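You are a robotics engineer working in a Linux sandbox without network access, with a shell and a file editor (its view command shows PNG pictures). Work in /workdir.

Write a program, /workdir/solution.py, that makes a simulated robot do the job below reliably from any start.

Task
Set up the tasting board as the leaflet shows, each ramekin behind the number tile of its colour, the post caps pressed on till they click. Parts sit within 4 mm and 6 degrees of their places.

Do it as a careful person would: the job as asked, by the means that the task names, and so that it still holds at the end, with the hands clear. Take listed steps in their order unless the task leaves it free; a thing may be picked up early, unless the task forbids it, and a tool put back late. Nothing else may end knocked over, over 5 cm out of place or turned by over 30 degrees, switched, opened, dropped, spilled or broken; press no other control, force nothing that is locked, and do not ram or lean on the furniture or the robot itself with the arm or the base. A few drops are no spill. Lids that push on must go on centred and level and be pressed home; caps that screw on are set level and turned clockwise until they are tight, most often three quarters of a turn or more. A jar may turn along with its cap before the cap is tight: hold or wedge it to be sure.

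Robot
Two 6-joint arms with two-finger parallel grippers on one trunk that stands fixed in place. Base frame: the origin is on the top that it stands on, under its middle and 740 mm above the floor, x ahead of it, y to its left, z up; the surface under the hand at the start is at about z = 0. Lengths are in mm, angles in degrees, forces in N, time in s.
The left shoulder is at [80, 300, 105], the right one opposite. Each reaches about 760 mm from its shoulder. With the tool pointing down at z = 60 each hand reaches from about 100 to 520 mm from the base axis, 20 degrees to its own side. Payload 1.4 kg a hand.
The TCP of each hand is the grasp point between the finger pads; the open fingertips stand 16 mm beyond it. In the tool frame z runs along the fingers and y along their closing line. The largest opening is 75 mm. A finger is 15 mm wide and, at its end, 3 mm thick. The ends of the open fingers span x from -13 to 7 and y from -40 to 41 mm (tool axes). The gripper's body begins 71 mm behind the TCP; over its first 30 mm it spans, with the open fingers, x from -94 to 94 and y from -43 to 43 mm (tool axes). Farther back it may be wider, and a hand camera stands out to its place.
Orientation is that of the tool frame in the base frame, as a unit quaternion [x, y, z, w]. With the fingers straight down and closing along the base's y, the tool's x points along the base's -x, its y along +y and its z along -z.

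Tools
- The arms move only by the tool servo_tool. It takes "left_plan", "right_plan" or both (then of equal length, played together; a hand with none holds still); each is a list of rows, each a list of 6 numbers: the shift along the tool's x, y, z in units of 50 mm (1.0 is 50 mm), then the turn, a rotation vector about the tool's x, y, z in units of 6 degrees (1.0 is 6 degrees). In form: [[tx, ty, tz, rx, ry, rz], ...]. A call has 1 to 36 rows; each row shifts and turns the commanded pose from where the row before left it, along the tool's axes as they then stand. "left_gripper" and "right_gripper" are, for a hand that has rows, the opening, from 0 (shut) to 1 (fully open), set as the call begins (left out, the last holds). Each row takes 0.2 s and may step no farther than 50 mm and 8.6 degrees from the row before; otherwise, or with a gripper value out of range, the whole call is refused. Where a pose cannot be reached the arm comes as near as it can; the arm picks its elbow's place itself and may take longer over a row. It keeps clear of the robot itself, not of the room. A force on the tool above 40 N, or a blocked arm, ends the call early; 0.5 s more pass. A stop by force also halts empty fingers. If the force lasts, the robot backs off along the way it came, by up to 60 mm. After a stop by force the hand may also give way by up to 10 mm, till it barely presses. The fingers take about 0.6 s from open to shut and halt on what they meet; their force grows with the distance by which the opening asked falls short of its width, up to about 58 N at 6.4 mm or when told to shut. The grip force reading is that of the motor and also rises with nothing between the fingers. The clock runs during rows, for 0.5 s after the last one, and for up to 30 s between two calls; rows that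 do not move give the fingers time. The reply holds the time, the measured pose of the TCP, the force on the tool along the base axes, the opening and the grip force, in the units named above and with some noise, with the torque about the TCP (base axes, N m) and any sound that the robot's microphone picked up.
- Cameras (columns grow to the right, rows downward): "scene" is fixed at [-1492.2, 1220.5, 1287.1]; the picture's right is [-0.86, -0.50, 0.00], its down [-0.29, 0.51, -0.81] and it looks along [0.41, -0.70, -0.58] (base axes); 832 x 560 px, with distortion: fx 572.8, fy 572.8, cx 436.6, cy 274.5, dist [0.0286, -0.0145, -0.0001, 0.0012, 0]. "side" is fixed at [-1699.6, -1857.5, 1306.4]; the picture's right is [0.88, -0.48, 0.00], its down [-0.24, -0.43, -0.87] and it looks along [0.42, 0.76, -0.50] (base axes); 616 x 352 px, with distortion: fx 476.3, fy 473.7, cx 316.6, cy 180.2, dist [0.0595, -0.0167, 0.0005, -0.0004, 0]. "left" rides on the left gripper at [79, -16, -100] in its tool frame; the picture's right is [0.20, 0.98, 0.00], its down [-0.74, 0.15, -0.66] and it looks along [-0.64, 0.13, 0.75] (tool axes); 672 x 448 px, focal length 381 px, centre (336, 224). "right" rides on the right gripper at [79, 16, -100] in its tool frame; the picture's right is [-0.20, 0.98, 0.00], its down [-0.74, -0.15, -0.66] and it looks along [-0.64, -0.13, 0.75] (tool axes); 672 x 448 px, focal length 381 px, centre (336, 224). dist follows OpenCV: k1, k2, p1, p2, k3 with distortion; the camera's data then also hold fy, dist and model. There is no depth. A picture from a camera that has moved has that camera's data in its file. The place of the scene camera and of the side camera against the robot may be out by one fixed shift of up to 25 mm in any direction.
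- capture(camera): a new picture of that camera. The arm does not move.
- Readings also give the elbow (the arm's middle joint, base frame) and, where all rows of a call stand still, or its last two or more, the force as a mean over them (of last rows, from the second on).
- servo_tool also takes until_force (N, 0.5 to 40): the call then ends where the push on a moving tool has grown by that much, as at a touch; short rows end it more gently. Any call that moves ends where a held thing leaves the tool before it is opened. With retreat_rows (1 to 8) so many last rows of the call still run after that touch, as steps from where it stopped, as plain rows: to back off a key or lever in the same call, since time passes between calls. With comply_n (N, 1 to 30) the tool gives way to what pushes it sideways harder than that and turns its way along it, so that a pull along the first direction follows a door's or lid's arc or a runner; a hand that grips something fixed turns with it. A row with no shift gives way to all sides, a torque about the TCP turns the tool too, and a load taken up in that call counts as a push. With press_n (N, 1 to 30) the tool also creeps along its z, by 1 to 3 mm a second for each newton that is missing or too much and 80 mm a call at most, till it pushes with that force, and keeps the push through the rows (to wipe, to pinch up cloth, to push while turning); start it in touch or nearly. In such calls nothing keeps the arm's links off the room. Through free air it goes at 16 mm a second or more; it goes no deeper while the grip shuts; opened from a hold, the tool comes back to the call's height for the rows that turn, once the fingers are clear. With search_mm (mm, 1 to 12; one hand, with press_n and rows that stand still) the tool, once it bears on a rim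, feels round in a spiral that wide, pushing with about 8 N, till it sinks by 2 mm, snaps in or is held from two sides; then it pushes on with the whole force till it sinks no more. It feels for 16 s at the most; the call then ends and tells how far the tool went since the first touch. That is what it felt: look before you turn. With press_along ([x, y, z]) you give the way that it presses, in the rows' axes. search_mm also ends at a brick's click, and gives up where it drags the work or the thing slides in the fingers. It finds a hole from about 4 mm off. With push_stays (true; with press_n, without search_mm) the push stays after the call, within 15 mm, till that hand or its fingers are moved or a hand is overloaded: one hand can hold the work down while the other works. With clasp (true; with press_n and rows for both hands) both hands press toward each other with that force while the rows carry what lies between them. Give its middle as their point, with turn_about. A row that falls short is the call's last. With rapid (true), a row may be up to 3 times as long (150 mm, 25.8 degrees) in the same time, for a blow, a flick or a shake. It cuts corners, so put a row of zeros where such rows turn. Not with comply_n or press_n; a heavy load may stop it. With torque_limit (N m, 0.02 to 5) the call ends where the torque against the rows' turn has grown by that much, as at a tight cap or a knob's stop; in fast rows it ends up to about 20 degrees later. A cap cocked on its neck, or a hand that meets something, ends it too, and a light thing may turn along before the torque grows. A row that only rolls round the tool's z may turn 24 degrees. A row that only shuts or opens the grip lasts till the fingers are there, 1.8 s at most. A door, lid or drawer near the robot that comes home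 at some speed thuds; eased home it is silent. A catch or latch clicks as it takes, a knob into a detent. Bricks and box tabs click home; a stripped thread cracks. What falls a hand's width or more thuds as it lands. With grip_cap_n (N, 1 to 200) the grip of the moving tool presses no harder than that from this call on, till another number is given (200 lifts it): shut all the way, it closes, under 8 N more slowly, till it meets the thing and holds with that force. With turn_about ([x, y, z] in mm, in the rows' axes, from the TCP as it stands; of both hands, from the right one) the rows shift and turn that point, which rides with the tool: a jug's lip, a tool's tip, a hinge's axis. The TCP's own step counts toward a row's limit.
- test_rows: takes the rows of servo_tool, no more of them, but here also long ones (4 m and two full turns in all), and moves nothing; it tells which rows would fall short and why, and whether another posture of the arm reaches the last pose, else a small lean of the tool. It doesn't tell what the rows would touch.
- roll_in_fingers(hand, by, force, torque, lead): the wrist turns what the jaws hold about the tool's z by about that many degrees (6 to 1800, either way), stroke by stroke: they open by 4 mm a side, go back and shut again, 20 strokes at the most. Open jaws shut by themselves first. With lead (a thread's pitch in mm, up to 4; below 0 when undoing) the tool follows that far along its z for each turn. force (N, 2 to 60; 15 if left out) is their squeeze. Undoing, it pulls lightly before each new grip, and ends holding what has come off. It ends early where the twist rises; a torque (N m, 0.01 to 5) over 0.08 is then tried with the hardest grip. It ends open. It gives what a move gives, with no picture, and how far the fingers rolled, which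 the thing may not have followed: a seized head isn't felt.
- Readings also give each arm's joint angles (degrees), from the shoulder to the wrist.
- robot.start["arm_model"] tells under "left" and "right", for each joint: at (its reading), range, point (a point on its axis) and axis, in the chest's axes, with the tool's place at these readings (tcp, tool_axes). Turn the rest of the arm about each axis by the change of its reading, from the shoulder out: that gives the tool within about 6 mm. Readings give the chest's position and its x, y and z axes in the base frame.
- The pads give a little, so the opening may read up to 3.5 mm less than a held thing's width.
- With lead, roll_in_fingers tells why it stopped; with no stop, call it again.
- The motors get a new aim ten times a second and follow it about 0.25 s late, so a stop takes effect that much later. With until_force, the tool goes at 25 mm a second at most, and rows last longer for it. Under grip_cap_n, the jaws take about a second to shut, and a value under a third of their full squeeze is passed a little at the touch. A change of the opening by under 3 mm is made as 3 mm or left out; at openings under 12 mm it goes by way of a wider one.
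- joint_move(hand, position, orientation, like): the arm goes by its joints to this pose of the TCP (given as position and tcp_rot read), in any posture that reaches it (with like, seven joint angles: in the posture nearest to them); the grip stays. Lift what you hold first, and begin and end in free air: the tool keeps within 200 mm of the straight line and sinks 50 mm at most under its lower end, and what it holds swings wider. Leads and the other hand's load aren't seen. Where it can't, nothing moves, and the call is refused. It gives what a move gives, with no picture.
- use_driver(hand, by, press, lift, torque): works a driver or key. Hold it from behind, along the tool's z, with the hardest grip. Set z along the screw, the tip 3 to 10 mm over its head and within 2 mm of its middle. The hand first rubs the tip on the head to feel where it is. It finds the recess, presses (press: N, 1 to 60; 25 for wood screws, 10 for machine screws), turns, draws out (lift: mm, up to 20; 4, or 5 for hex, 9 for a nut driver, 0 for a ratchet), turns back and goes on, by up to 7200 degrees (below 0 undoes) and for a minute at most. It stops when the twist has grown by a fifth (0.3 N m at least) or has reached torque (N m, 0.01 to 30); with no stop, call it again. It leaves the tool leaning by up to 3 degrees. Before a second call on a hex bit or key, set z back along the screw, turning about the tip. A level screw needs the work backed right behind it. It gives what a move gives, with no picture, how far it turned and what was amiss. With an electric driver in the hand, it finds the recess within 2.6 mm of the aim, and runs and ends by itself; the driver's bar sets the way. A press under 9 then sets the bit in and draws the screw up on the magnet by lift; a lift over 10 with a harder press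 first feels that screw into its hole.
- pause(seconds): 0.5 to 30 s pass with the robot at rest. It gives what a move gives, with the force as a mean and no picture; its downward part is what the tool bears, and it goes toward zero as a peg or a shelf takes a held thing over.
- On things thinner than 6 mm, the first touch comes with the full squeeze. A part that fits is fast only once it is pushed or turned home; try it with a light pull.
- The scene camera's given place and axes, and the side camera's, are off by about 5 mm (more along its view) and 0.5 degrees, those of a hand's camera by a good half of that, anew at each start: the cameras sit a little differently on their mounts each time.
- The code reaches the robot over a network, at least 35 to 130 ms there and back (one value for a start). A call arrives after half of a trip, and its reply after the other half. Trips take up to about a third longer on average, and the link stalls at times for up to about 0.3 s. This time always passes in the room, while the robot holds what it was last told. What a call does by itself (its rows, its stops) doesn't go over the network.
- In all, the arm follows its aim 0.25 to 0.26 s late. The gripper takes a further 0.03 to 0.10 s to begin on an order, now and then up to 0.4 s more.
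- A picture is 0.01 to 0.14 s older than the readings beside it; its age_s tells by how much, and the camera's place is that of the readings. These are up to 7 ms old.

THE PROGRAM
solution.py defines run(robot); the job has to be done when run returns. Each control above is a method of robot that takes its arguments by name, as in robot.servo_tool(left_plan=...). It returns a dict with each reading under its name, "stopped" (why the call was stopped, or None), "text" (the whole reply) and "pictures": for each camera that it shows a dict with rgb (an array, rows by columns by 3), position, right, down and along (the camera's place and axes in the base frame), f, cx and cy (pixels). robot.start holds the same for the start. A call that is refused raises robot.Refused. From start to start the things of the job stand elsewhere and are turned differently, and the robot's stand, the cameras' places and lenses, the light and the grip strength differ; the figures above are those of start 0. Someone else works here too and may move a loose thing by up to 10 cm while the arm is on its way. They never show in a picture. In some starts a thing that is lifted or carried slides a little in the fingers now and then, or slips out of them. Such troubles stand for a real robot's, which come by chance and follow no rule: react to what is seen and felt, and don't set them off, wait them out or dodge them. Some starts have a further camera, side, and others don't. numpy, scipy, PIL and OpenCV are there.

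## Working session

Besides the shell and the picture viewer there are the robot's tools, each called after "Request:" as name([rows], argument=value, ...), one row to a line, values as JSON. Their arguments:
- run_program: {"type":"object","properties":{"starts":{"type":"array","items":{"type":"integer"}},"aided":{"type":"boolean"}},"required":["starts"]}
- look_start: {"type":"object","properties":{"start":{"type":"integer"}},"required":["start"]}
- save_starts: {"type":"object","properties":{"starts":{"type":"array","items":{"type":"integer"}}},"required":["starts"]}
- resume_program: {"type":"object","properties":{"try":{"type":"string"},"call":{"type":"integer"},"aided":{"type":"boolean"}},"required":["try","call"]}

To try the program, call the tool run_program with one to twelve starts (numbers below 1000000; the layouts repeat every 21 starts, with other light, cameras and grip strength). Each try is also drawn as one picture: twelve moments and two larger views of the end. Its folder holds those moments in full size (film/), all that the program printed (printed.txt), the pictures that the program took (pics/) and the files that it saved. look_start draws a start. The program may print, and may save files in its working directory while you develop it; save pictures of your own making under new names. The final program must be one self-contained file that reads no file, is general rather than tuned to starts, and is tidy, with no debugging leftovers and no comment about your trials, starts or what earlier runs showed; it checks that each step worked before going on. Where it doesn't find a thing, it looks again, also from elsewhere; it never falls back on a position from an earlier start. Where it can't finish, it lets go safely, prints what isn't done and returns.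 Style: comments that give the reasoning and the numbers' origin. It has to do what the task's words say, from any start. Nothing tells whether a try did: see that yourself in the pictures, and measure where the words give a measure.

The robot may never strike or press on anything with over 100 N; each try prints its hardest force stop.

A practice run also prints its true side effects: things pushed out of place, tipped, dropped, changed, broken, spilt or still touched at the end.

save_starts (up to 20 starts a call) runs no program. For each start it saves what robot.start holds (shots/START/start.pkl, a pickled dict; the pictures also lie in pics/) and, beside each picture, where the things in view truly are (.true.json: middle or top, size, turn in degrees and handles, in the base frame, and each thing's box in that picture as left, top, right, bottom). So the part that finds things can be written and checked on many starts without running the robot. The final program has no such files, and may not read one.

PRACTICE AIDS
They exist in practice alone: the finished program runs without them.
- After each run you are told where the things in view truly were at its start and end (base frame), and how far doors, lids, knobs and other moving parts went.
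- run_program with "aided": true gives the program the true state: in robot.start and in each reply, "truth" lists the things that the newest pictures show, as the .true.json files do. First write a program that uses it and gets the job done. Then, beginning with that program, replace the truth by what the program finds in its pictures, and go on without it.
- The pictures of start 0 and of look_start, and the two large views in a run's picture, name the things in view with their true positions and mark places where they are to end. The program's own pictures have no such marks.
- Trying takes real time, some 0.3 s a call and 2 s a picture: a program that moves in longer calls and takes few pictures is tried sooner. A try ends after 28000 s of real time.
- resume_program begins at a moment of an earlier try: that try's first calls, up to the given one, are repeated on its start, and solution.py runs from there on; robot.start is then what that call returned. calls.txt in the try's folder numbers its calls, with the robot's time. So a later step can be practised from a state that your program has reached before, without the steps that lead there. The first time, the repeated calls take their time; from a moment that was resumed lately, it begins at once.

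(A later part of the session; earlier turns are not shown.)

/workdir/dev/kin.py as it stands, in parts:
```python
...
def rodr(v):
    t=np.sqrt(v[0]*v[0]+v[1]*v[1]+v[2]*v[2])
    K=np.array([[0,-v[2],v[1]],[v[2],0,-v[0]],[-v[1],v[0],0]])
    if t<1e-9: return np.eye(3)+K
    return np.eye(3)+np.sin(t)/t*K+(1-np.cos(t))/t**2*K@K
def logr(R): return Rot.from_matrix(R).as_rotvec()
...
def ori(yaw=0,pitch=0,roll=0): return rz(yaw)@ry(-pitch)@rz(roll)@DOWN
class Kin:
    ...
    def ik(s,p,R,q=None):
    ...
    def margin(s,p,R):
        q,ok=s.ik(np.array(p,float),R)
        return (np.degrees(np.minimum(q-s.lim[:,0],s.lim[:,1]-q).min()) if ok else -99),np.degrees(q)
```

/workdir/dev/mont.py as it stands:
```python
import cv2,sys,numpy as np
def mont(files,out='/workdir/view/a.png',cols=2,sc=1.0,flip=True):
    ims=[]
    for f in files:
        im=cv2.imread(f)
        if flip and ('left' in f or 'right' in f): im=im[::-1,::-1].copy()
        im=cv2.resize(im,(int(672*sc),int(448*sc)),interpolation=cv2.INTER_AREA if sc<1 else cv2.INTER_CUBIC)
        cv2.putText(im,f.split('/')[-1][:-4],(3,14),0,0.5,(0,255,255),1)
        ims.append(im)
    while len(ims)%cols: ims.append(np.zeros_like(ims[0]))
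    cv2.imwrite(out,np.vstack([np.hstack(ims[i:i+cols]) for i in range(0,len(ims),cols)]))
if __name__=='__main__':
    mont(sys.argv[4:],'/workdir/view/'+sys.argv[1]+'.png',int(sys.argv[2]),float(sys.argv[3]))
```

View /workdir/view/a.png

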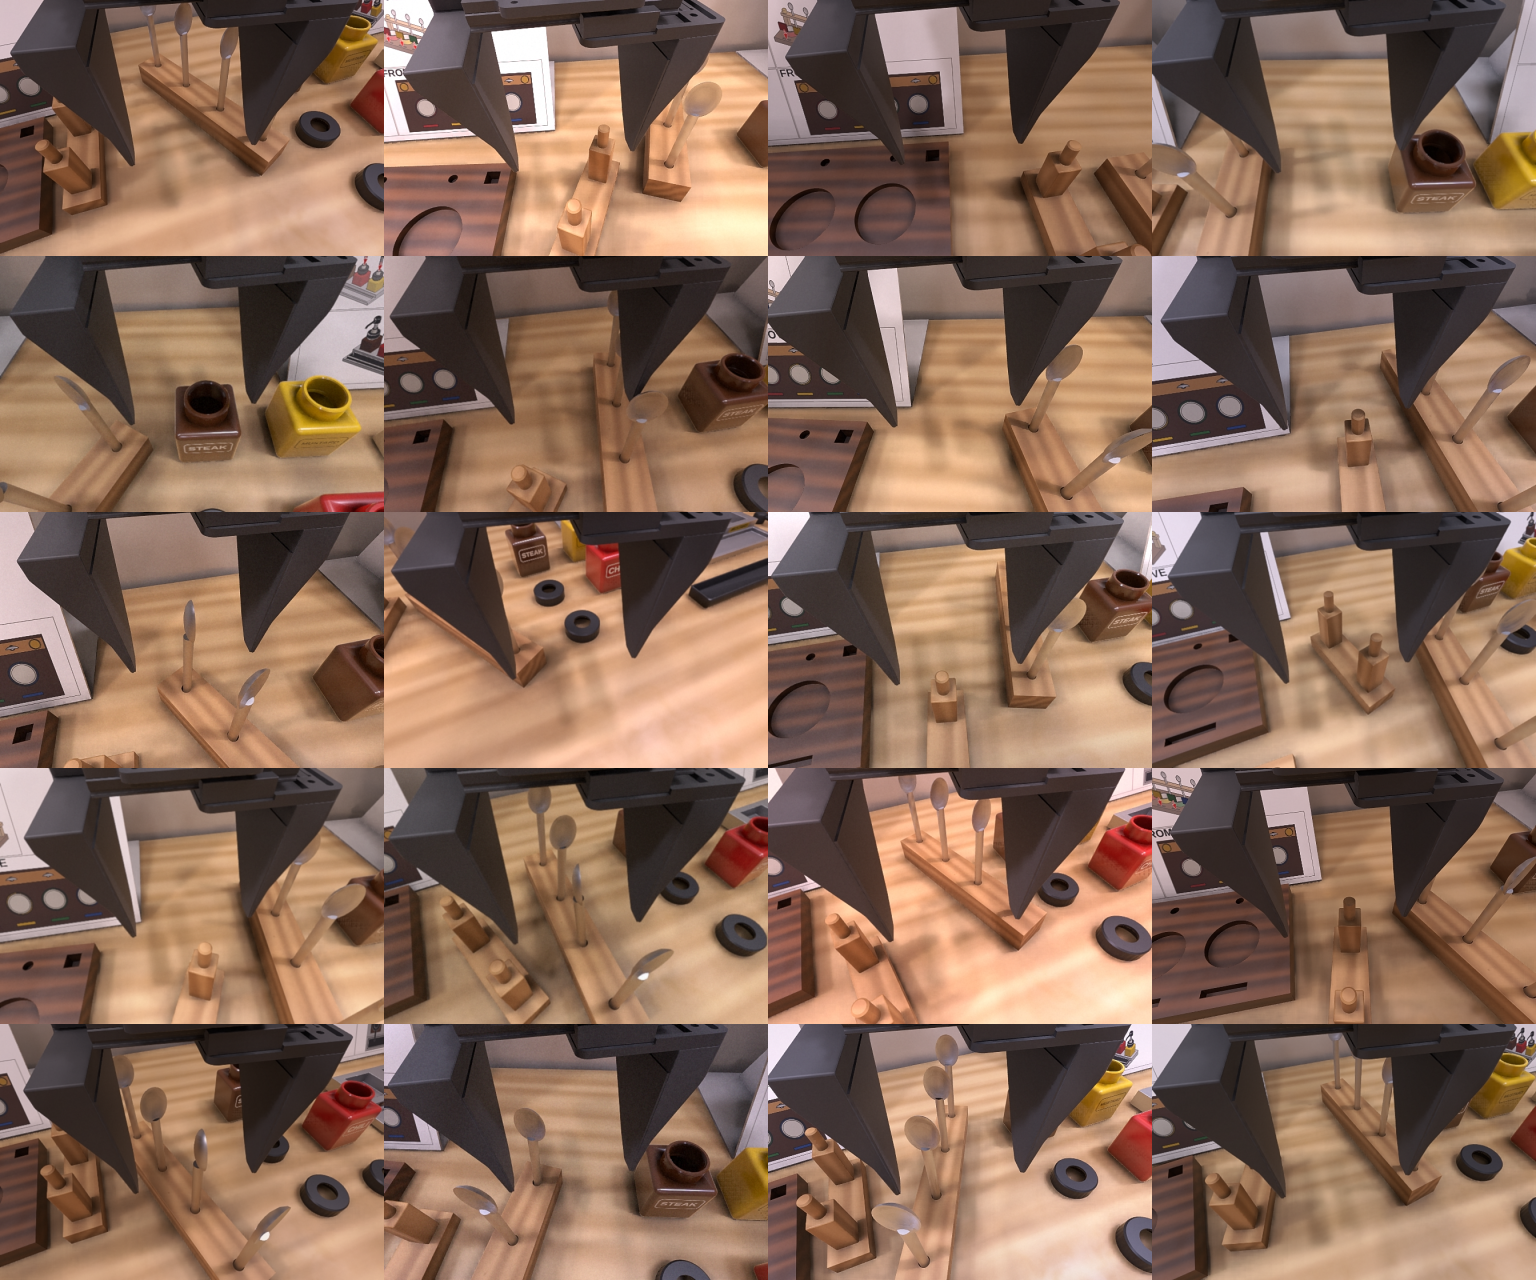

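```bash
cd /workdir; cat > dev/lib0.py <<'E'
import numpy as np, pickle
from kin import *
class Log:
    def __init__(s,robot):
        s.r=robot;s.start=robot.start;s.Refused=robot.Refused;s.f=open('log.pkl','wb');pickle.dump(('start',{},robot.start),s.f)
    def __getattr__(s,n):
        def call(**k):
            r=getattr(s.r,n)(**k);pickle.dump((n,k,r),s.f);s.f.flush();return r
        return call
    def note(s,k,v): pickle.dump(('note',k,v),s.f);s.f.flush()
def load(d):
    f=open(d+'/log.pkl','rb');o=[]
    while 1:
        try:o.append(pickle.load(f))
        except EOFError:return o
class Arm:
    def __init__(s,robot,h):
        s.robot=robot;s.h=h;s.k=Kin(robot.start,h);s.take(robot.start);s.cp,s.cR=s.p.copy(),s.R.copy()
    def take(s,r):
        s.r=r;s.p=np.array(r[s.h+'_position']);s.R=Rot.from_quat(r[s.h+'_tcp_rot']).as_matrix();s.q=np.radians(r[s.h+'_joint angles'])[J]
    def go(s,p,R,step=25,ang=5,grip=None,wait=0,quiet=False,**kw):
        p=np.array(p,float);p0,R0=s.cp,s.cR
        rv=logr(R0.T@R)
        n=int(max(1,np.ceil(np.linalg.norm(p-p0)/step),np.ceil(np.degrees(np.linalg.norm(rv))/ang)))
        out=[];Rc=R0
        for i in range(n):
            out.append([float(x) for x in list(Rc.T@(p-p0)/n/50)+list(np.degrees(rv)/n/6)])
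            Rc=Rc@rodr(rv/n)
            m=s.k.margin(p0+(p-p0)*(i+1)/n,Rc)[0]
            if m<0: print('UNREACHABLE',s.h,p,m);return None
        out+=[[0.]*6]*wait
        if grip is not None: kw[s.h+'_gripper']=grip
        while out:
            r=s.robot.servo_tool(**{s.h+'_plan':out[:36]},**kw);out=out[36:]
        s.cp,s.cR=p,R;s.take(r)
        qc=s.k.ik(p,R)[0]
        s.robot.note('cmd',dict(h=s.h,p=p,R=R,qc=qc,q=s.q))
        if not quiet: print(s.h,r['t'],'cmd',p.round(1),'err',(s.p-p).round(1),np.degrees(logr(s.R@R.T)).round(1),'dq',np.degrees(s.q-qc).round(1),r[s.h+'_ft_force'],r['stopped'])
        return r
    def snap(s):
        r=s.robot.capture(camera=s.h);s.robot.note('snap',dict(h=s.h,p=s.p,R=s.R,q=s.q));return r
E
cat > solution.py <<'E'
import sys; sys.path.insert(0,'/workdir/dev')
from lib0 import *
def run(robot):
    robot=Log(robot)
    L=Arm(robot,'left');Rr=Arm(robot,'right')
    L.go([400,290,180],ori(0,25))
    Rr.go(Rr.cp+[0,0,25],Rr.cR)
    Rr.go([380,-290,200],ori(0,25))
    L.go([380,200,160],ori(-15,25))
    for ax in range(3):
        for sg in (1,-1):
            for i in range(10):
                L.go(L.cp+np.eye(3)[ax]*sg*2,L.cR)
    for i in range(3): L.go(L.cp,L.cR,wait=5)
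    for p,o in (([350,100,150],(-30,5)),([380,50,140],(-40,15)),([400,120,120],(-20,15)),([420,0,120],(-45,25)),([330,0,150],(-10,10)),([350,150,200],(-50,20)),([420,180,140],(-70,10)),([300,50,200],(0,20)),([440,100,90],(-10,10)),([430,-60,130],(-40,35)),([370,-40,90],(-20,10)),([380,160,90],(0,0)),([400,160,150],(-90,5)),([300,150,250],(-30,30))):
        if L.go(p,ori(*o),wait=2): L.snap()
    L.go([300,250,200],ori(-30,30))
    for p,o in (([350,-100,150],(30,5)),([380,-50,140],(40,15)),([400,-80,120],(20,15)),([420,20,120],(45,25)),([330,0,150],(10,10)),([350,-100,200],(50,20)),([400,-100,140],(70,10)),([300,0,200],(0,20)),([440,-50,90],(10,10)),([430,100,130],(40,35)),([370,60,90],(20,10)),([350,-100,150],(90,5)),([300,-100,250],(30,30))):
        if Rr.go(p,ori(*o),wait=2): Rr.snap()
    # views of the left gripper
    Rr.go([250,-200,250],ori(70,60),wait=2)
    for p,o in (([330,100,170],(0,10)),([330,100,170],(-90,10)),([330,100,170],(45,20)),([330,100,170],(-45,20))):
        L.go(p,ori(*o),wait=2);Rr.snap()
E
```

```text
(no output)
```

Request:
run_program(starts=[0], aided=true)

```text
start 0: the program ran to its end; ended at 162 s after 131 calls; force stops 0; side effects: none; picture: runs/004_start0/film.png
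truly, at the start (base frame, mm): tasting board middle [449.0, 32.0, 12.0], turned -82.0 degrees; tasting ramekin middle [483.0, 275.0, 17.0], turned -99.0 degrees; number tile middle [250.0, 114.0, 23.0], turned -98.0 degrees; tasting spoon middle [441.0, -375.0, 70.0], turned -59.0 degrees; tasting ramekin middle [398.0, 273.0, 17.0], turned -71.0 degrees; number tile middle [229.0, -28.0, 23.0], turned -98.0 degrees; tasting spoon middle [493.0, -345.0, 70.0], turned -59.0 degrees; tasting ramekin middle [460.0, 357.0, 17.0], turned -81.0 degrees; number tile middle [260.0, 185.0, 23.0], turned -98.0 degrees; tasting spoon middle [544.0, -314.0, 70.0], turned -59.0 degrees; tasting ramekin middle [333.0, 373.0, 17.0], turned -88.0 degrees; number tile middle [239.0, 43.0, 23.0], turned -98.0 degrees; tasting spoon middle [596.0, -284.0, 70.0], turned -59.0 degrees; rail post middle [441.0, -183.0, 49.0], turned -87.0 degrees; rail post middle [512.0, -179.0, 49.0], turned -87.0 degrees; spoon rail middle [343.0, 16.0, 6.0], turned -84.0 degrees
truly, at the end (base frame, mm): tasting board middle [449.0, 32.0, 12.0], turned -82.0 degrees; tasting ramekin middle [483.0, 275.0, 17.0], turned -99.0 degrees; number tile middle [250.0, 114.0, 23.0], turned -98.0 degrees; tasting spoon middle [441.0, -375.0, 70.0], turned -59.0 degrees; tasting ramekin middle [398.0, 273.0, 17.0], turned -71.0 degrees; number tile middle [229.0, -28.0, 23.0], turned -98.0 degrees; tasting spoon middle [493.0, -345.0, 70.0], turned -59.0 degrees; tasting ramekin middle [460.0, 357.0, 17.0], turned -81.0 degrees; number tile middle [260.0, 185.0, 23.0], turned -98.0 degrees; tasting spoon middle [544.0, -314.0, 70.0], turned -59.0 degrees; tasting ramekin middle [333.0, 373.0, 17.0],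 turned -88.0 degrees; number tile middle [239.0, 43.0, 23.0], turned -98.0 degrees; tasting spoon middle [596.0, -284.0, 70.0], turned -59.0 degrees; rail post middle [441.0, -183.0, 49.0], turned -87.0 degrees; rail post middle [512.0, -179.0, 49.0], turned -87.0 degrees; spoon rail middle [343.0, 16.0, 6.0], turned -84.0 degrees
  0.9 -1.2  1.3 -1.6 -1.5] [4.4, 0.4, 5.5] None
left 102.6 cmd [300. 250. 200.] err [-0.8 -0.3 -2. ] [0.8 2.  1.9] dq [ 0.9  1.4 -1.   1.3  1.7  2.2] [3.2, -2.0, 4.3] None
right 105.2 cmd [ 350. -100.  150.] err [ 2.2 -2.4  1.7] [ 0.4 -1.3  0.1] dq [-0.2 -1.2  1.2 -1.3  0.4 -0.3] [-6.7, -5.0, -5.2] None
right 107.0 cmd [380. -50. 140.] err [-4.9 -7.8  3.1] [-1.3  0.2 -1.3] dq [-0.1 -1.1  0.9  1.2  1.1  1. ] [-6.2, -4.8, -3.7] None
right 109.0 cmd [400. -80. 120.] err [-5.3  2.8  5.6] [0.6 0.6 1.4] dq [ 0.4 -0.4 -0.8  1.4 -1.1 -0.8] [2.5, 1.9, 3.3] None
right 111.3 cmd [420.  20. 120.] err [ -4.5 -11.1   4.8] [-0.9  0.4 -1.2] dq [-0.4 -1.9  1.6  1.   0.7  0.7] [-8.6, -6.7, -4.6] None
right 114.1 cmd [330.   0. 150.] err [ 2.   0.9 -6.6] [0.2 0.7 0.6] dq [-0.4  0.6  0.6 -1.  -0.9 -0.8] [-3.0, -3.6, -4.6] None
right 117.0 cmd [ 350. -100.  200.] err [-0.7 -2.1 -5.1] [-1.8  1.  -0.9] dq [ 0.3  1.1 -0.5  1.1  1.3  0.9] [5.3, 4.1, 5.2] None
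right 119.2 cmd [ 400. -100.  140.] err [-0.5  0.6  4.7] [ 0.3 -1.5 -0.4] dq [ 0.4 -1.5  1.3 -1.2  0.7  0.7] [-9.1, -3.6, -4.4] None
right 123.4 cmd [300.   0. 200.] err [ 0.6  1.4 -8.5] [-0.   0.9  0.7] dq [-0.3  0.   1.9 -1.7 -0.9 -0.8] [-1.2, -3.3, -5.4] None
right 126.1 cmd [440. -50.  90.] err [ 2.4 -0.5  5.3] [-0.2 -1.8 -0.9] dq [ 0.2 -1.2  0.9 -1.1  1.3  0.9] [-10.4, -6.3, -4.5] None
right 128.9 cmd [430. 100. 130.] err [ -1.9  -9.8 -18.3] [-3.   2.2 -1.1] dq [-0.4  1.4  0.4  1.9  0.7  0.4] [-2.9, -2.6, -3.2] None
right 131.5 cmd [370.  60.  90.] err [4.8 2.8 7.6] [ 1.5 -1.6  0.7] dq [-0.1 -1.4  0.9 -1.7  0.2 -0.8] [-2.5, -4.0, -1.5] None
right 135.7 cmd [ 350. -100.  150.] err [ 7.8  6.9 -7.4] [-0.4 -0.7 -0.6] dq [ 0.4  2.  -1.  -1.3  0.8  0.9] [6.1, 5.9, 2.7] None
right 139.4 cmd [ 300. -100.  250.] err [-2.2 -1.6 -4. ] [-0.8  1.4  1. ] dq [-0.3  0.4  0.1  0.8 -1.  -1. ] [4.5, 1.9, 5.3] None
right 142.6 cmd [ 250. -200.  250.] err [3.6 0.2 0.7] [-1.  -1.1 -0.2] dq [ 1.  -0.3 -0.  -1.9  1.2  1.1] [-1.4, 3.6, -0.8] None
left 145.2 cmd [330. 100. 170.] err [-1.9  0.1 -2.9] [-0.8  0.2 -0.9] dq [-0.3 -1.   2.  -1.4 -1.  -1. ] [-5.8, 5.6, -6.4] None
left 150.0 cmd [330. 100. 170.] err [ 0.7  4.9 -0.6] [ 0.4 -0.5  1.6] dq [-0.5 -0.8  1.2 -0.7  0.7  1.1] [-4.4, 4.3, -5.0] None
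left 156.8 cmd [330. 100. 170.] err [-1.8  1.4 -1.1] [-0.8  0.5 -0.3] dq [-0.5 -0.9  1.3 -0.9 -0.9 -0.8] [-5.3, 7.0, -5.0] None
left 161.5 cmd [330. 100. 170.] err [ 0.1 -1.6 -4.7] [1.2 1.  0.7] dq [ 0.5  1.5 -0.8  0.8  0.8  1. ] [4.0, -6.1, 3.0] None
```

```bash
cd /workdir; cat $(ls -d runs/* | tail -1)/printed.txt
```

```text
left 1.9 cmd [400. 290. 180.] err [-0.4  0.8 -1. ] [-0.7  1.7 -0.4] dq [-0.6  1.4 -1.7  2.  -1.1 -0.5] [7.8, 0.6, 6.2] None
right 2.7 cmd [ 401.  -292.7  146.9] err [ 6.1 -0.1  2.8] [-0.  -2.6 -0. ] dq [-0.  -1.1  0.5 -2.1  0.1  0. ] [-6.5, 0.6, -3.2] None
right 4.5 cmd [ 380. -290.  200.] err [-5.7 -0.7 -1.3] [0.5 2.  0.5] dq [-0.4  0.6 -0.6  2.  -0.9 -0.6] [4.8, -2.5, 4.4] None
left 5.9 cmd [380. 200. 160.] err [ 0.3  0.2 -3.5] [-0.2  2.1 -0.9] dq [-0.6  1.6 -1.2  1.5 -1.3 -1. ] [6.1, -1.1, 4.2] None
left 6.8 cmd [382. 200. 160.] err [-0.4  0.  -3.1] [-0.2  1.7 -0.8] dq [-0.5  1.2 -0.9  1.2 -1.2 -0.9] [3.9, -0.6, 4.4] None
left 7.6 cmd [384. 200. 160.] err [-2.3  0.  -3.1] [-0.2  1.7 -0.8] dq [-0.4  0.8 -0.5  1.2 -1.1 -0.7] [2.1, 0.4, 1.1] None
left 8.4 cmd [386. 200. 160.] err [-4.2  0.1 -3. ] [-0.2  1.7 -0.6] dq [-0.3  0.4 -0.1  1.2 -1.1 -0.7] [-0.8, 0.4, 0.0] None
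left 9.2 cmd [388. 200. 160.] err [-6.1  0.2 -3. ] [-0.2  1.7 -0.6] dq [-0.2  0.1  0.3  1.2 -1.  -0.6] [-3.3, 0.7, -2.1] None
left 10.1 cmd [390. 200. 160.] err [-8.1  0.3 -3. ] [-0.2  1.7 -0.6] dq [-0.1 -0.3  0.7  1.2 -1.  -0.5] [-4.7, 1.5, -3.2] None
left 10.9 cmd [392. 200. 160.] err [-10.    0.6  -2.9] [-0.2  1.7 -0.6] dq [-0.  -0.8  1.1  1.2 -0.9 -0.4] [-4.7, 2.6, -3.5] None
left 11.7 cmd [394. 200. 160.] err [-10.3   0.8  -3.6] [-0.2  1.9 -0.5] dq [-0.  -0.8  1.3  1.2 -0.9 -0.3] [-7.4, 2.6, -4.3] None
left 12.5 cmd [396. 200. 160.] err [-10.7   0.5  -4.5] [-0.1  1.8 -0.5] dq [ 0.1 -0.7  1.3  1.2 -0.8 -0.2] [-7.4, 1.1, -5.7] None
left 13.4 cmd [398. 200. 160.] err [-10.7  -0.3  -3.5] [-0.2  1.9 -0.5] dq [ 0.2 -0.8  1.3  1.1 -0.8 -0.1] [-6.7, 1.5, -3.9] None
left 14.2 cmd [400. 200. 160.] err [-10.8  -0.5  -3.9] [-0.2  1.9 -0.5] dq [ 0.3 -0.7  1.3  1.2 -0.7  0. ] [-7.5, 0.4, -4.4] None
left 15.0 cmd [398. 200. 160.] err [-8.8 -0.5 -3.8] [-0.2  1.9 -0.5] dq [ 0.2 -0.3  0.9  1.1 -0.8 -0.1] [-4.9, 1.0, -3.6] None
left 15.8 cmd [396. 200. 160.] err [-6.9 -0.5 -3.9] [-0.2  1.9 -0.5] dq [ 0.1  0.   0.4  1.2 -0.8 -0.2] [-2.4, 0.7, -1.6] None
left 16.6 cmd [394. 200. 160.] err [-5.  -0.7 -3.9] [-0.2  1.9 -0.5] dq [-0.   0.4  0.1  1.2 -0.9 -0.3] [-0.2, -1.0, -0.2] None
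left 17.5 cmd [392. 200. 160.] err [-3.1 -0.8 -3.9] [-0.2  1.9 -0.5] dq [-0.1  0.8 -0.4  1.2 -0.9 -0.4] [3.9, -1.5, 2.5] None
left 18.3 cmd [390. 200. 160.] err [-1.1 -1.3 -3.7] [-0.2  1.9 -0.6] dq [-0.2  1.3 -0.8  1.2 -1.  -0.5] [5.7, -1.6, 2.8] None
left 19.1 cmd [388. 200. 160.] err [ 0.7 -1.6 -3.7] [-0.2  1.8 -0.6] dq [-0.3  1.6 -1.2  1.2 -1.  -0.6] [5.4, -0.3, 2.8] None
left 19.9 cmd [386. 200. 160.] err [ 0.8 -1.4 -2.6] [-0.2  1.5 -0.6] dq [-0.3  1.5 -1.3  1.2 -1.1 -0.7] [6.5, -1.1, 4.1] None
left 20.8 cmd [384. 200. 160.] err [ 1.8 -1.5 -2.5] [-0.2  1.5 -0.7] dq [-0.4  1.6 -1.4  1.2 -1.1 -0.8] [7.9, -2.7, 4.6] None
left 21.6 cmd [382. 200. 160.] err [ 2.2 -0.7 -2. ] [-0.2  1.5 -0.7] dq [-0.5  1.6 -1.5  1.2 -1.2 -0.9] [6.6, -1.9, 3.4] None
left 22.4 cmd [380. 200. 160.] err [ 2.9 -0.6 -1.8] [-0.2  1.4 -0.6] dq [-0.6  1.7 -1.6  1.2 -1.1 -0.8] [7.2, -0.6, 4.2] None
left 23.2 cmd [380. 202. 160.] err [ 2.4 -2.1 -2.5] [-0.2  1.5 -0.6] dq [-0.2  1.9 -1.6  1.2 -0.9 -0.4] [7.8, -1.9, 3.7] None
left 24.1 cmd [380. 204. 160.] err [ 0.5 -2.8 -3. ] [-0.1  1.6 -0.4] dq [ 0.1  1.5 -1.2  1.1 -0.7 -0.1] [6.3, -1.8, 3.5] None
left 24.9 cmd [380. 206. 160.] err [ 0.2 -3.7 -2.7] [-0.1  1.6 -0.4] dq [ 0.3  1.5 -1.2  1.1 -0.6  0.2] [7.3, -2.4, 3.9] None
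left 25.7 cmd [380. 208. 160.] err [-0.4 -4.9 -2.5] [-0.2  1.5 -0.3] dq [ 0.5  1.3 -1.2  1.1 -0.5  0.4] [6.9, -2.7, 4.9] None
left 26.6 cmd [380. 210. 160.] err [-0.1 -5.7 -2.2] [-0.1  1.5 -0. ] dq [ 0.6  1.5 -1.3  1.1 -0.3  0.8] [6.6, -3.8, 4.6] None
left 27.4 cmd [380. 212. 160.] err [-0.5 -4.8 -3.3] [-0.2  1.6  0.2] dq [ 0.6  1.4 -1.   1.1 -0.2  0.9] [6.8, -3.1, 4.5] None
left 28.2 cmd [380. 214. 160.] err [-0.5 -4.4 -3.2] [-0.1  1.5  0.3] dq [ 0.6  1.4 -1.   1.1 -0.   1. ] [5.9, -3.4, 5.3] None
left 29.0 cmd [380. 216. 160.] err [-0.9 -3.9 -3.3] [0.1 1.5 0.4] dq [ 0.6  1.2 -0.8  1.   0.1  1. ] [7.3, -3.2, 4.5] None
left 29.9 cmd [380. 218. 160.] err [-1.  -3.5 -4.4] [0.2 1.5 0.4] dq [ 0.7  1.3 -0.6  0.9  0.3  1. ] [7.0, -3.5, 4.9] None
left 30.7 cmd [380. 220. 160.] err [ 0.1 -3.  -4. ] [0.3 1.3 0.4] dq [ 0.5  1.3 -0.7  0.8  0.4  0.9] [6.7, -3.7, 4.0] None
left 31.5 cmd [380. 218. 160.] err [ 0.2 -0.8 -3.9] [0.4 1.3 0.3] dq [ 0.2  1.2 -0.6  0.8  0.3  0.5] [6.1, -2.1, 2.5] None
left 32.3 cmd [380. 216. 160.] err [-0.3  0.2 -4. ] [0.4 1.3 0.2] dq [ 0.   1.1 -0.5  0.8  0.1  0.2] [5.0, -1.8, 3.4] None
left 33.2 cmd [380. 214. 160.] err [-0.4  1.9 -4. ] [0.3 1.3 0.1] dq [-0.3  1.  -0.4  0.8 -0.  -0.2] [5.0, -0.3, 2.0] None
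left 34.0 cmd [380. 212. 160.] err [-0.4  3.7 -4. ] [0.3 1.3 0.1] dq [-0.6  0.9 -0.3  0.8 -0.2 -0.5] [4.1, 0.1, 1.6] None
left 34.8 cmd [380. 210. 160.] err [-1.3  2.9 -3.9] [ 0.4  1.3 -0.4] dq [-0.5  0.8 -0.2  0.8 -0.3 -0.8] [3.9, 1.1, 1.3] None
left 35.6 cmd [380. 208. 160.] err [-1.7  2.6 -3.9] [ 0.3  1.3 -0.6] dq [-0.5  0.6 -0.1  0.9 -0.5 -1. ] [2.9, 0.8, 0.9] None
left 36.5 cmd [380. 206. 160.] err [-2.7  1.6 -3.8] [ 0.2  1.5 -0.8] dq [-0.3  0.5  0.1  0.9 -0.6 -0.9] [2.6, 1.0, 0.4] None
left 37.3 cmd [380. 204. 160.] err [-3.2  1.7 -3.8] [ 0.1  1.5 -0.7] dq [-0.4  0.4  0.1  0.9 -0.7 -0.9] [0.5, 1.1, 0.4] None
left 38.1 cmd [380. 202. 160.] err [-3.8  1.2 -3.9] [ 0.   1.5 -0.8] dq [-0.3  0.3  0.2  0.9 -0.8 -0.8] [1.3, 1.3, -1.1] None
left 39.0 cmd [380. 200. 160.] err [-4.1  2.3 -3.9] [ 0.   1.5 -0.8] dq [-0.5  0.1  0.4  0.9 -0.9 -1. ] [0.8, 1.4, 0.5] None
left 39.8 cmd [380. 200. 162.] err [-4.6  1.2 -5.8] [ 0.   1.5 -0.8] dq [-0.3  0.1  0.9  0.4 -0.8 -0.8] [-0.8, 1.8, -3.0] None
left 40.6 cmd [380. 200. 164.] err [-4.6  1.3 -7.8] [ 0.   1.5 -0.8] dq [-0.3  0.   1.4 -0.  -0.8 -0.8] [-2.7, 1.6, -4.5] None
left 41.4 cmd [380. 200. 166.] err [-4.   1.1 -8.7] [ 0.   1.4 -0.8] dq [-0.3 -0.   1.7 -0.5 -0.8 -0.8] [-3.2, 3.1, -5.6] None
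left 42.3 cmd [380. 200. 168.] err [-2.4  0.6 -8.5] [-0.2  1.  -0.7] dq [-0.3 -0.1  1.8 -0.9 -0.8 -0.8] [-3.9, 3.1, -5.6] None
left 43.1 cmd [380. 200. 170.] err [-0.9  0.2 -7. ] [-0.2  0.4 -0.7] dq [-0.3 -0.1  1.6 -1.2 -0.8 -0.8] [-3.6, 1.9, -6.0] None
left 43.9 cmd [380. 200. 172.] err [-1.2  0.2 -7.7] [-0.2  0.4 -0.7] dq [-0.3 -0.2  1.9 -1.3 -0.8 -0.8] [-3.2, 3.2, -5.4] None
left 44.7 cmd [380. 200. 174.] err [-0.3 -0.1 -6.3] [-0.4  0.2 -0.8] dq [-0.3 -0.3  1.7 -1.3 -0.8 -0.8] [-5.2, 2.9, -5.3] None
left 45.6 cmd [380. 200. 176.] err [-0.4  0.  -5.2] [-0.4  0.1 -0.8] dq [-0.3 -0.4  1.5 -1.2 -0.8 -0.8] [-4.6, 2.0, -5.3] None
left 46.4 cmd [380. 200. 178.] err [ 0.1 -0.2 -3.6] [-0.4 -0.1 -0.7] dq [-0.3 -0.3  1.3 -1.2 -0.8 -0.8] [-4.8, 2.9, -5.2] None
left 47.2 cmd [380. 200. 180.] err [-0.6  0.3 -4.2] [-0.4 -0.  -0.7] dq [-0.3 -0.4  1.5 -1.2 -0.8 -0.8] [-4.2, 2.2, -6.2] None
left 48.0 cmd [380. 200. 178.] err [-0.8  0.3 -2.3] [-0.4 -0.  -0.7] dq [-0.3 -0.3  1.  -0.7 -0.8 -0.8] [-4.5, 3.3, -4.5] None
left 48.9 cmd [380. 200. 176.] err [-0.8  0.3 -0.3] [-0.4 -0.  -0.7] dq [-0.3 -0.3  0.4 -0.3 -0.8 -0.8] [-1.6, 2.0, -3.0] None
left 49.7 cmd [380. 200. 174.] err [-0.8  0.3  1.6] [-0.4 -0.  -0.7] dq [-0.3 -0.2 -0.   0.2 -0.8 -0.8] [-1.1, 1.4, 0.0] None
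left 50.5 cmd [380. 200. 172.] err [-0.7  0.3  3.6] [-0.4 -0.  -0.7] dq [-0.3 -0.2 -0.5  0.6 -0.8 -0.8] [1.9, -0.3, 3.3] None
left 51.3 cmd [380. 200. 170.] err [-1.2  0.2  4.6] [-0.4  0.1 -0.8] dq [-0.3 -0.1 -1.   1.1 -0.8 -0.8] [1.8, -0.9, 4.0] None
left 52.1 cmd [380. 200. 168.] err [-1.4  0.3  4.8] [-0.4  0.3 -0.7] dq [-0.3 -0.1 -1.1  1.3 -0.8 -0.8] [3.4, -0.1, 4.9] None
left 53.0 cmd [380. 200. 166.] err [-0.8 -0.1  5.4] [-0.4  0.1 -0.8] dq [-0.3 -0.  -1.2  1.2 -0.8 -0.8] [3.0, 0.7, 3.7] None
left 53.8 cmd [380. 200. 164.] err [-1.2  0.   4. ] [-0.2  0.3 -0.7] dq [-0.3  0.  -0.9  1.1 -0.8 -0.8] [3.5, 0.8, 4.2] None
left 54.6 cmd [380. 200. 162.] err [-1.   0.2  4. ] [-0.2  0.4 -0.7] dq [-0.3  0.1 -1.   1.2 -0.8 -0.8] [3.7, 0.9, 4.8] None
left 55.4 cmd [380. 200. 160.] err [-0.2  0.   4.8] [-0.4  0.3 -0.7] dq [-0.3  0.1 -1.3  1.3 -0.8 -0.8] [3.5, 0.2, 4.3] None
left 57.3 cmd [380. 200. 160.] err [-0.1  0.   4.8] [-0.4  0.3 -0.7] dq [-0.3  0.1 -1.3  1.3 -0.8 -0.8] [3.8, 0.0, 3.4] None
left 59.1 cmd [380. 200. 160.] err [-0.1  0.   4.8] [-0.4  0.3 -0.7] dq [-0.3  0.1 -1.3  1.3 -0.8 -0.8] [3.4, 0.2, 4.8] None
left 60.9 cmd [380. 200. 160.] err [-0.1  0.   4.8] [-0.4  0.3 -0.7] dq [-0.3  0.1 -1.3  1.3 -0.8 -0.8] [3.8, -0.2, 4.3] None
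left 63.0 cmd [350. 100. 150.] err [2.  3.3 0.6] [-0.3 -0.9 -0.5] dq [-0.4 -0.9  1.2 -1.1  0.1 -0.9] [-7.8, 6.1, -4.4] None
left 64.7 cmd [380.  50. 140.] err [-4.6  8.6  0.3] [1.3 0.8 1.4] dq [-0.4 -0.8  1.   1.1  0.7  0.8] [-7.6, 7.3, -5.0] None
left 66.6 cmd [400. 120. 120.] err [-1.2 -4.4 -6.8] [ 0.3  2.2 -1.4] dq [ 0.4  2.2 -1.6  1.5 -0.9 -0.9] [8.8, -4.8, 4.0] None
left 69.0 cmd [420.   0. 120.] err [-6.2  6.7  3.6] [1.2 0.9 1.5] dq [ 0.1 -0.8  0.1  2.1  0.8  1.2] [-8.4, 8.1, -5.0] None
left 71.8 cmd [330.   0. 150.] err [0.4 1.6 3.1] [-1.1  0.1 -0.9] dq [-0.5 -1.1  1.  -0.8 -1.  -1.3] [-7.7, 9.5, -7.4] None
left 74.7 cmd [350. 150. 200.] err [ 4.2 -2.3 -1.7] [0.6 0.2 0.9] dq [ 0.3  1.3 -1.1  0.1  0.8  1. ] [6.5, -3.6, 4.2] None
left 76.9 cmd [420. 180. 140.] err [-1.4 -3.9  1. ] [-0.3 -0.6  0.5] dq [ 0.6 -0.7  0.7 -0.8 -0.1  1. ] [-8.4, 1.6, -5.6] None
left 81.1 cmd [300.  50. 200.] err [ 1.5 -1.6 -9.6] [ 0.1  1.4 -1.1] dq [-0.5  0.7  1.3 -1.3 -1.2 -1.4] [-0.5, 2.7, -4.4] None
left 83.8 cmd [440. 100.  90.] err [-10.1   3.6   1.8] [1.3 1.  0.5] dq [ 0.4 -1.3  1.8  1.1  0.9  0.9] [-9.8, 3.8, -3.3] None
left 86.6 cmd [430. -60. 130.] err [ -1.2   5.7 -19.8] [2.3 2.4 1.2] dq [-0.3  1.9  0.1  1.3  0.4  0.8] [6.1, -5.8, 0.0] None
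left 89.2 cmd [370. -40.  90.] err [3.  3.6 3.4] [-0.6 -0.6 -0.5] dq [-0.5 -1.5  1.9 -1.3 -0.2 -1. ] [-8.0, 10.7, -5.0] None
left 92.1 cmd [380. 160.  90.] err [ 0.8 -1.  -8. ] [1.3 0.8 0.8] dq [ 0.4  1.4 -0.1 -0.1  0.9  1.1] [9.1, -3.1, 1.0] None
left 97.1 cmd [400. 160. 150.] err [  1.7   4.4 -16.7] [1.7 1.8 1.6] dq [-0.5  1.8  1.6 -1.1  0.8  1.1] [-0.5, 2.6, -5.1] None
left 100.8 cmd [300. 150. 250.] err [0.3 1.8 0.6] [-0.   1.2 -1.1] dq [-1.1  0.9 -1.2  1.3 -1.6 -1.5] [4.4, 0.4, 5.5] None
left 102.6 cmd [300. 250. 200.] err [-0.8 -0.3 -2. ] [0.8 2.  1.9] dq [ 0.9  1.4 -1.   1.3  1.7  2.2] [3.2, -2.0, 4.3] None
right 105.2 cmd [ 350. -100.  150.] err [ 2.2 -2.4  1.7] [ 0.4 -1.3  0.1] dq [-0.2 -1.2  1.2 -1.3  0.4 -0.3] [-6.7, -5.0, -5.2] None
right 107.0 cmd [380. -50. 140.] err [-4.9 -7.8  3.1] [-1.3  0.2 -1.3] dq [-0.1 -1.1  0.9  1.2  1.1  1. ] [-6.2, -4.8, -3.7] None
right 109.0 cmd [400. -80. 120.] err [-5.3  2.8  5.6] [0.6 0.6 1.4] dq [ 0.4 -0.4 -0.8  1.4 -1.1 -0.8] [2.5, 1.9, 3.3] None
right 111.3 cmd [420.  20. 120.] err [ -4.5 -11.1   4.8] [-0.9  0.4 -1.2] dq [-0.4 -1.9  1.6  1.   0.7  0.7] [-8.6, -6.7, -4.6] None
right 114.1 cmd [330.   0. 150.] err [ 2.   0.9 -6.6] [0.2 0.7 0.6] dq [-0.4  0.6  0.6 -1.  -0.9 -0.8] [-3.0, -3.6, -4.6] None
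right 117.0 cmd [ 350. -100.  200.] err [-0.7 -2.1 -5.1] [-1.8  1.  -0.9] dq [ 0.3  1.1 -0.5  1.1  1.3  0.9] [5.3, 4.1, 5.2] None
right 119.2 cmd [ 400. -100.  140.] err [-0.5  0.6  4.7] [ 0.3 -1.5 -0.4] dq [ 0.4 -1.5  1.3 -1.2  0.7  0.7] [-9.1, -3.6, -4.4] None
right 123.4 cmd [300.   0. 200.] err [ 0.6  1.4 -8.5] [-0.   0.9  0.7] dq [-0.3  0.   1.9 -1.7 -0.9 -0.8] [-1.2, -3.3, -5.4] None
right 126.1 cmd [440. -50.  90.] err [ 2.4 -0.5  5.3] [-0.2 -1.8 -0.9] dq [ 0.2 -1.2  0.9 -1.1  1.3  0.9] [-10.4, -6.3, -4.5] None
right 128.9 cmd [430. 100. 130.] err [ -1.9  -9.8 -18.3] [-3.   2.2 -1.1] dq [-0.4  1.4  0.4  1.9  0.7  0.4] [-2.9, -2.6, -3.2] None
right 131.5 cmd [370.  60.  90.] err [4.8 2.8 7.6] [ 1.5 -1.6  0.7] dq [-0.1 -1.4  0.9 -1.7  0.2 -0.8] [-2.5, -4.0, -1.5] None
right 135.7 cmd [ 350. -100.  150.] err [ 7.8  6.9 -7.4] [-0.4 -0.7 -0.6] dq [ 0.4  2.  -1.  -1.3  0.8  0.9] [6.1, 5.9, 2.7] None
right 139.4 cmd [ 300. -100.  250.] err [-2.2 -1.6 -4. ] [-0.8  1.4  1. ] dq [-0.3  0.4  0.1  0.8 -1.  -1. ] [4.5, 1.9, 5.3] None
right 142.6 cmd [ 250. -200.  250.] err [3.6 0.2 0.7] [-1.  -1.1 -0.2] dq [ 1.  -0.3 -0.  -1.9  1.2  1.1] [-1.4, 3.6, -0.8] None
left 145.2 cmd [330. 100. 170.] err [-1.9  0.1 -2.9] [-0.8  0.2 -0.9] dq [-0.3 -1.   2.  -1.4 -1.  -1. ] [-5.8, 5.6, -6.4] None
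left 150.0 cmd [330. 100. 170.] err [ 0.7  4.9 -0.6] [ 0.4 -0.5  1.6] dq [-0.5 -0.8  1.2 -0.7  0.7  1.1] [-4.4, 4.3, -5.0] None
left 156.8 cmd [330. 100. 170.] err [-1.8  1.4 -1.1] [-0.8  0.5 -0.3] dq [-0.5 -0.9  1.3 -0.9 -0.9 -0.8] [-5.3, 7.0, -5.0] None
left 161.5 cmd [330. 100. 170.] err [ 0.1 -1.6 -4.7] [1.2 1.  0.7] dq [ 0.5  1.5 -0.8  0.8  0.8  1. ] [4.0, -6.1, 3.0] None
```

```bash
cd /workdir/runs/004_start0/pics; ls *.png | tr '\n' ' '; F=$(ls *left.png *right.png | sort | tail -n +3); python3 /workdir/dev/mont.py a 4 0.55 $(echo "$F" | head -27); python3 /workdir/dev/mont.py b 2 1 $(echo "$F" | tail -4)
```

```text
000_left.png 000_right.png 000_scene.png 000_side.png 080_left.png 082_left.png 084_left.png 087_left.png 089_left.png 092_left.png 094_left.png 097_left.png 099_left.png 102_left.png 104_left.png 107_left.png 109_left.png 112_left.png 116_right.png 118_right.png 121_right.png 123_right.png 125_right.png 128_right.png 130_right.png 133_right.png 135_right.png 137_right.png 140_right.png 142_right.png 145_right.png 148_right.png 151_right.png 153_right.png 156_right.png 
```

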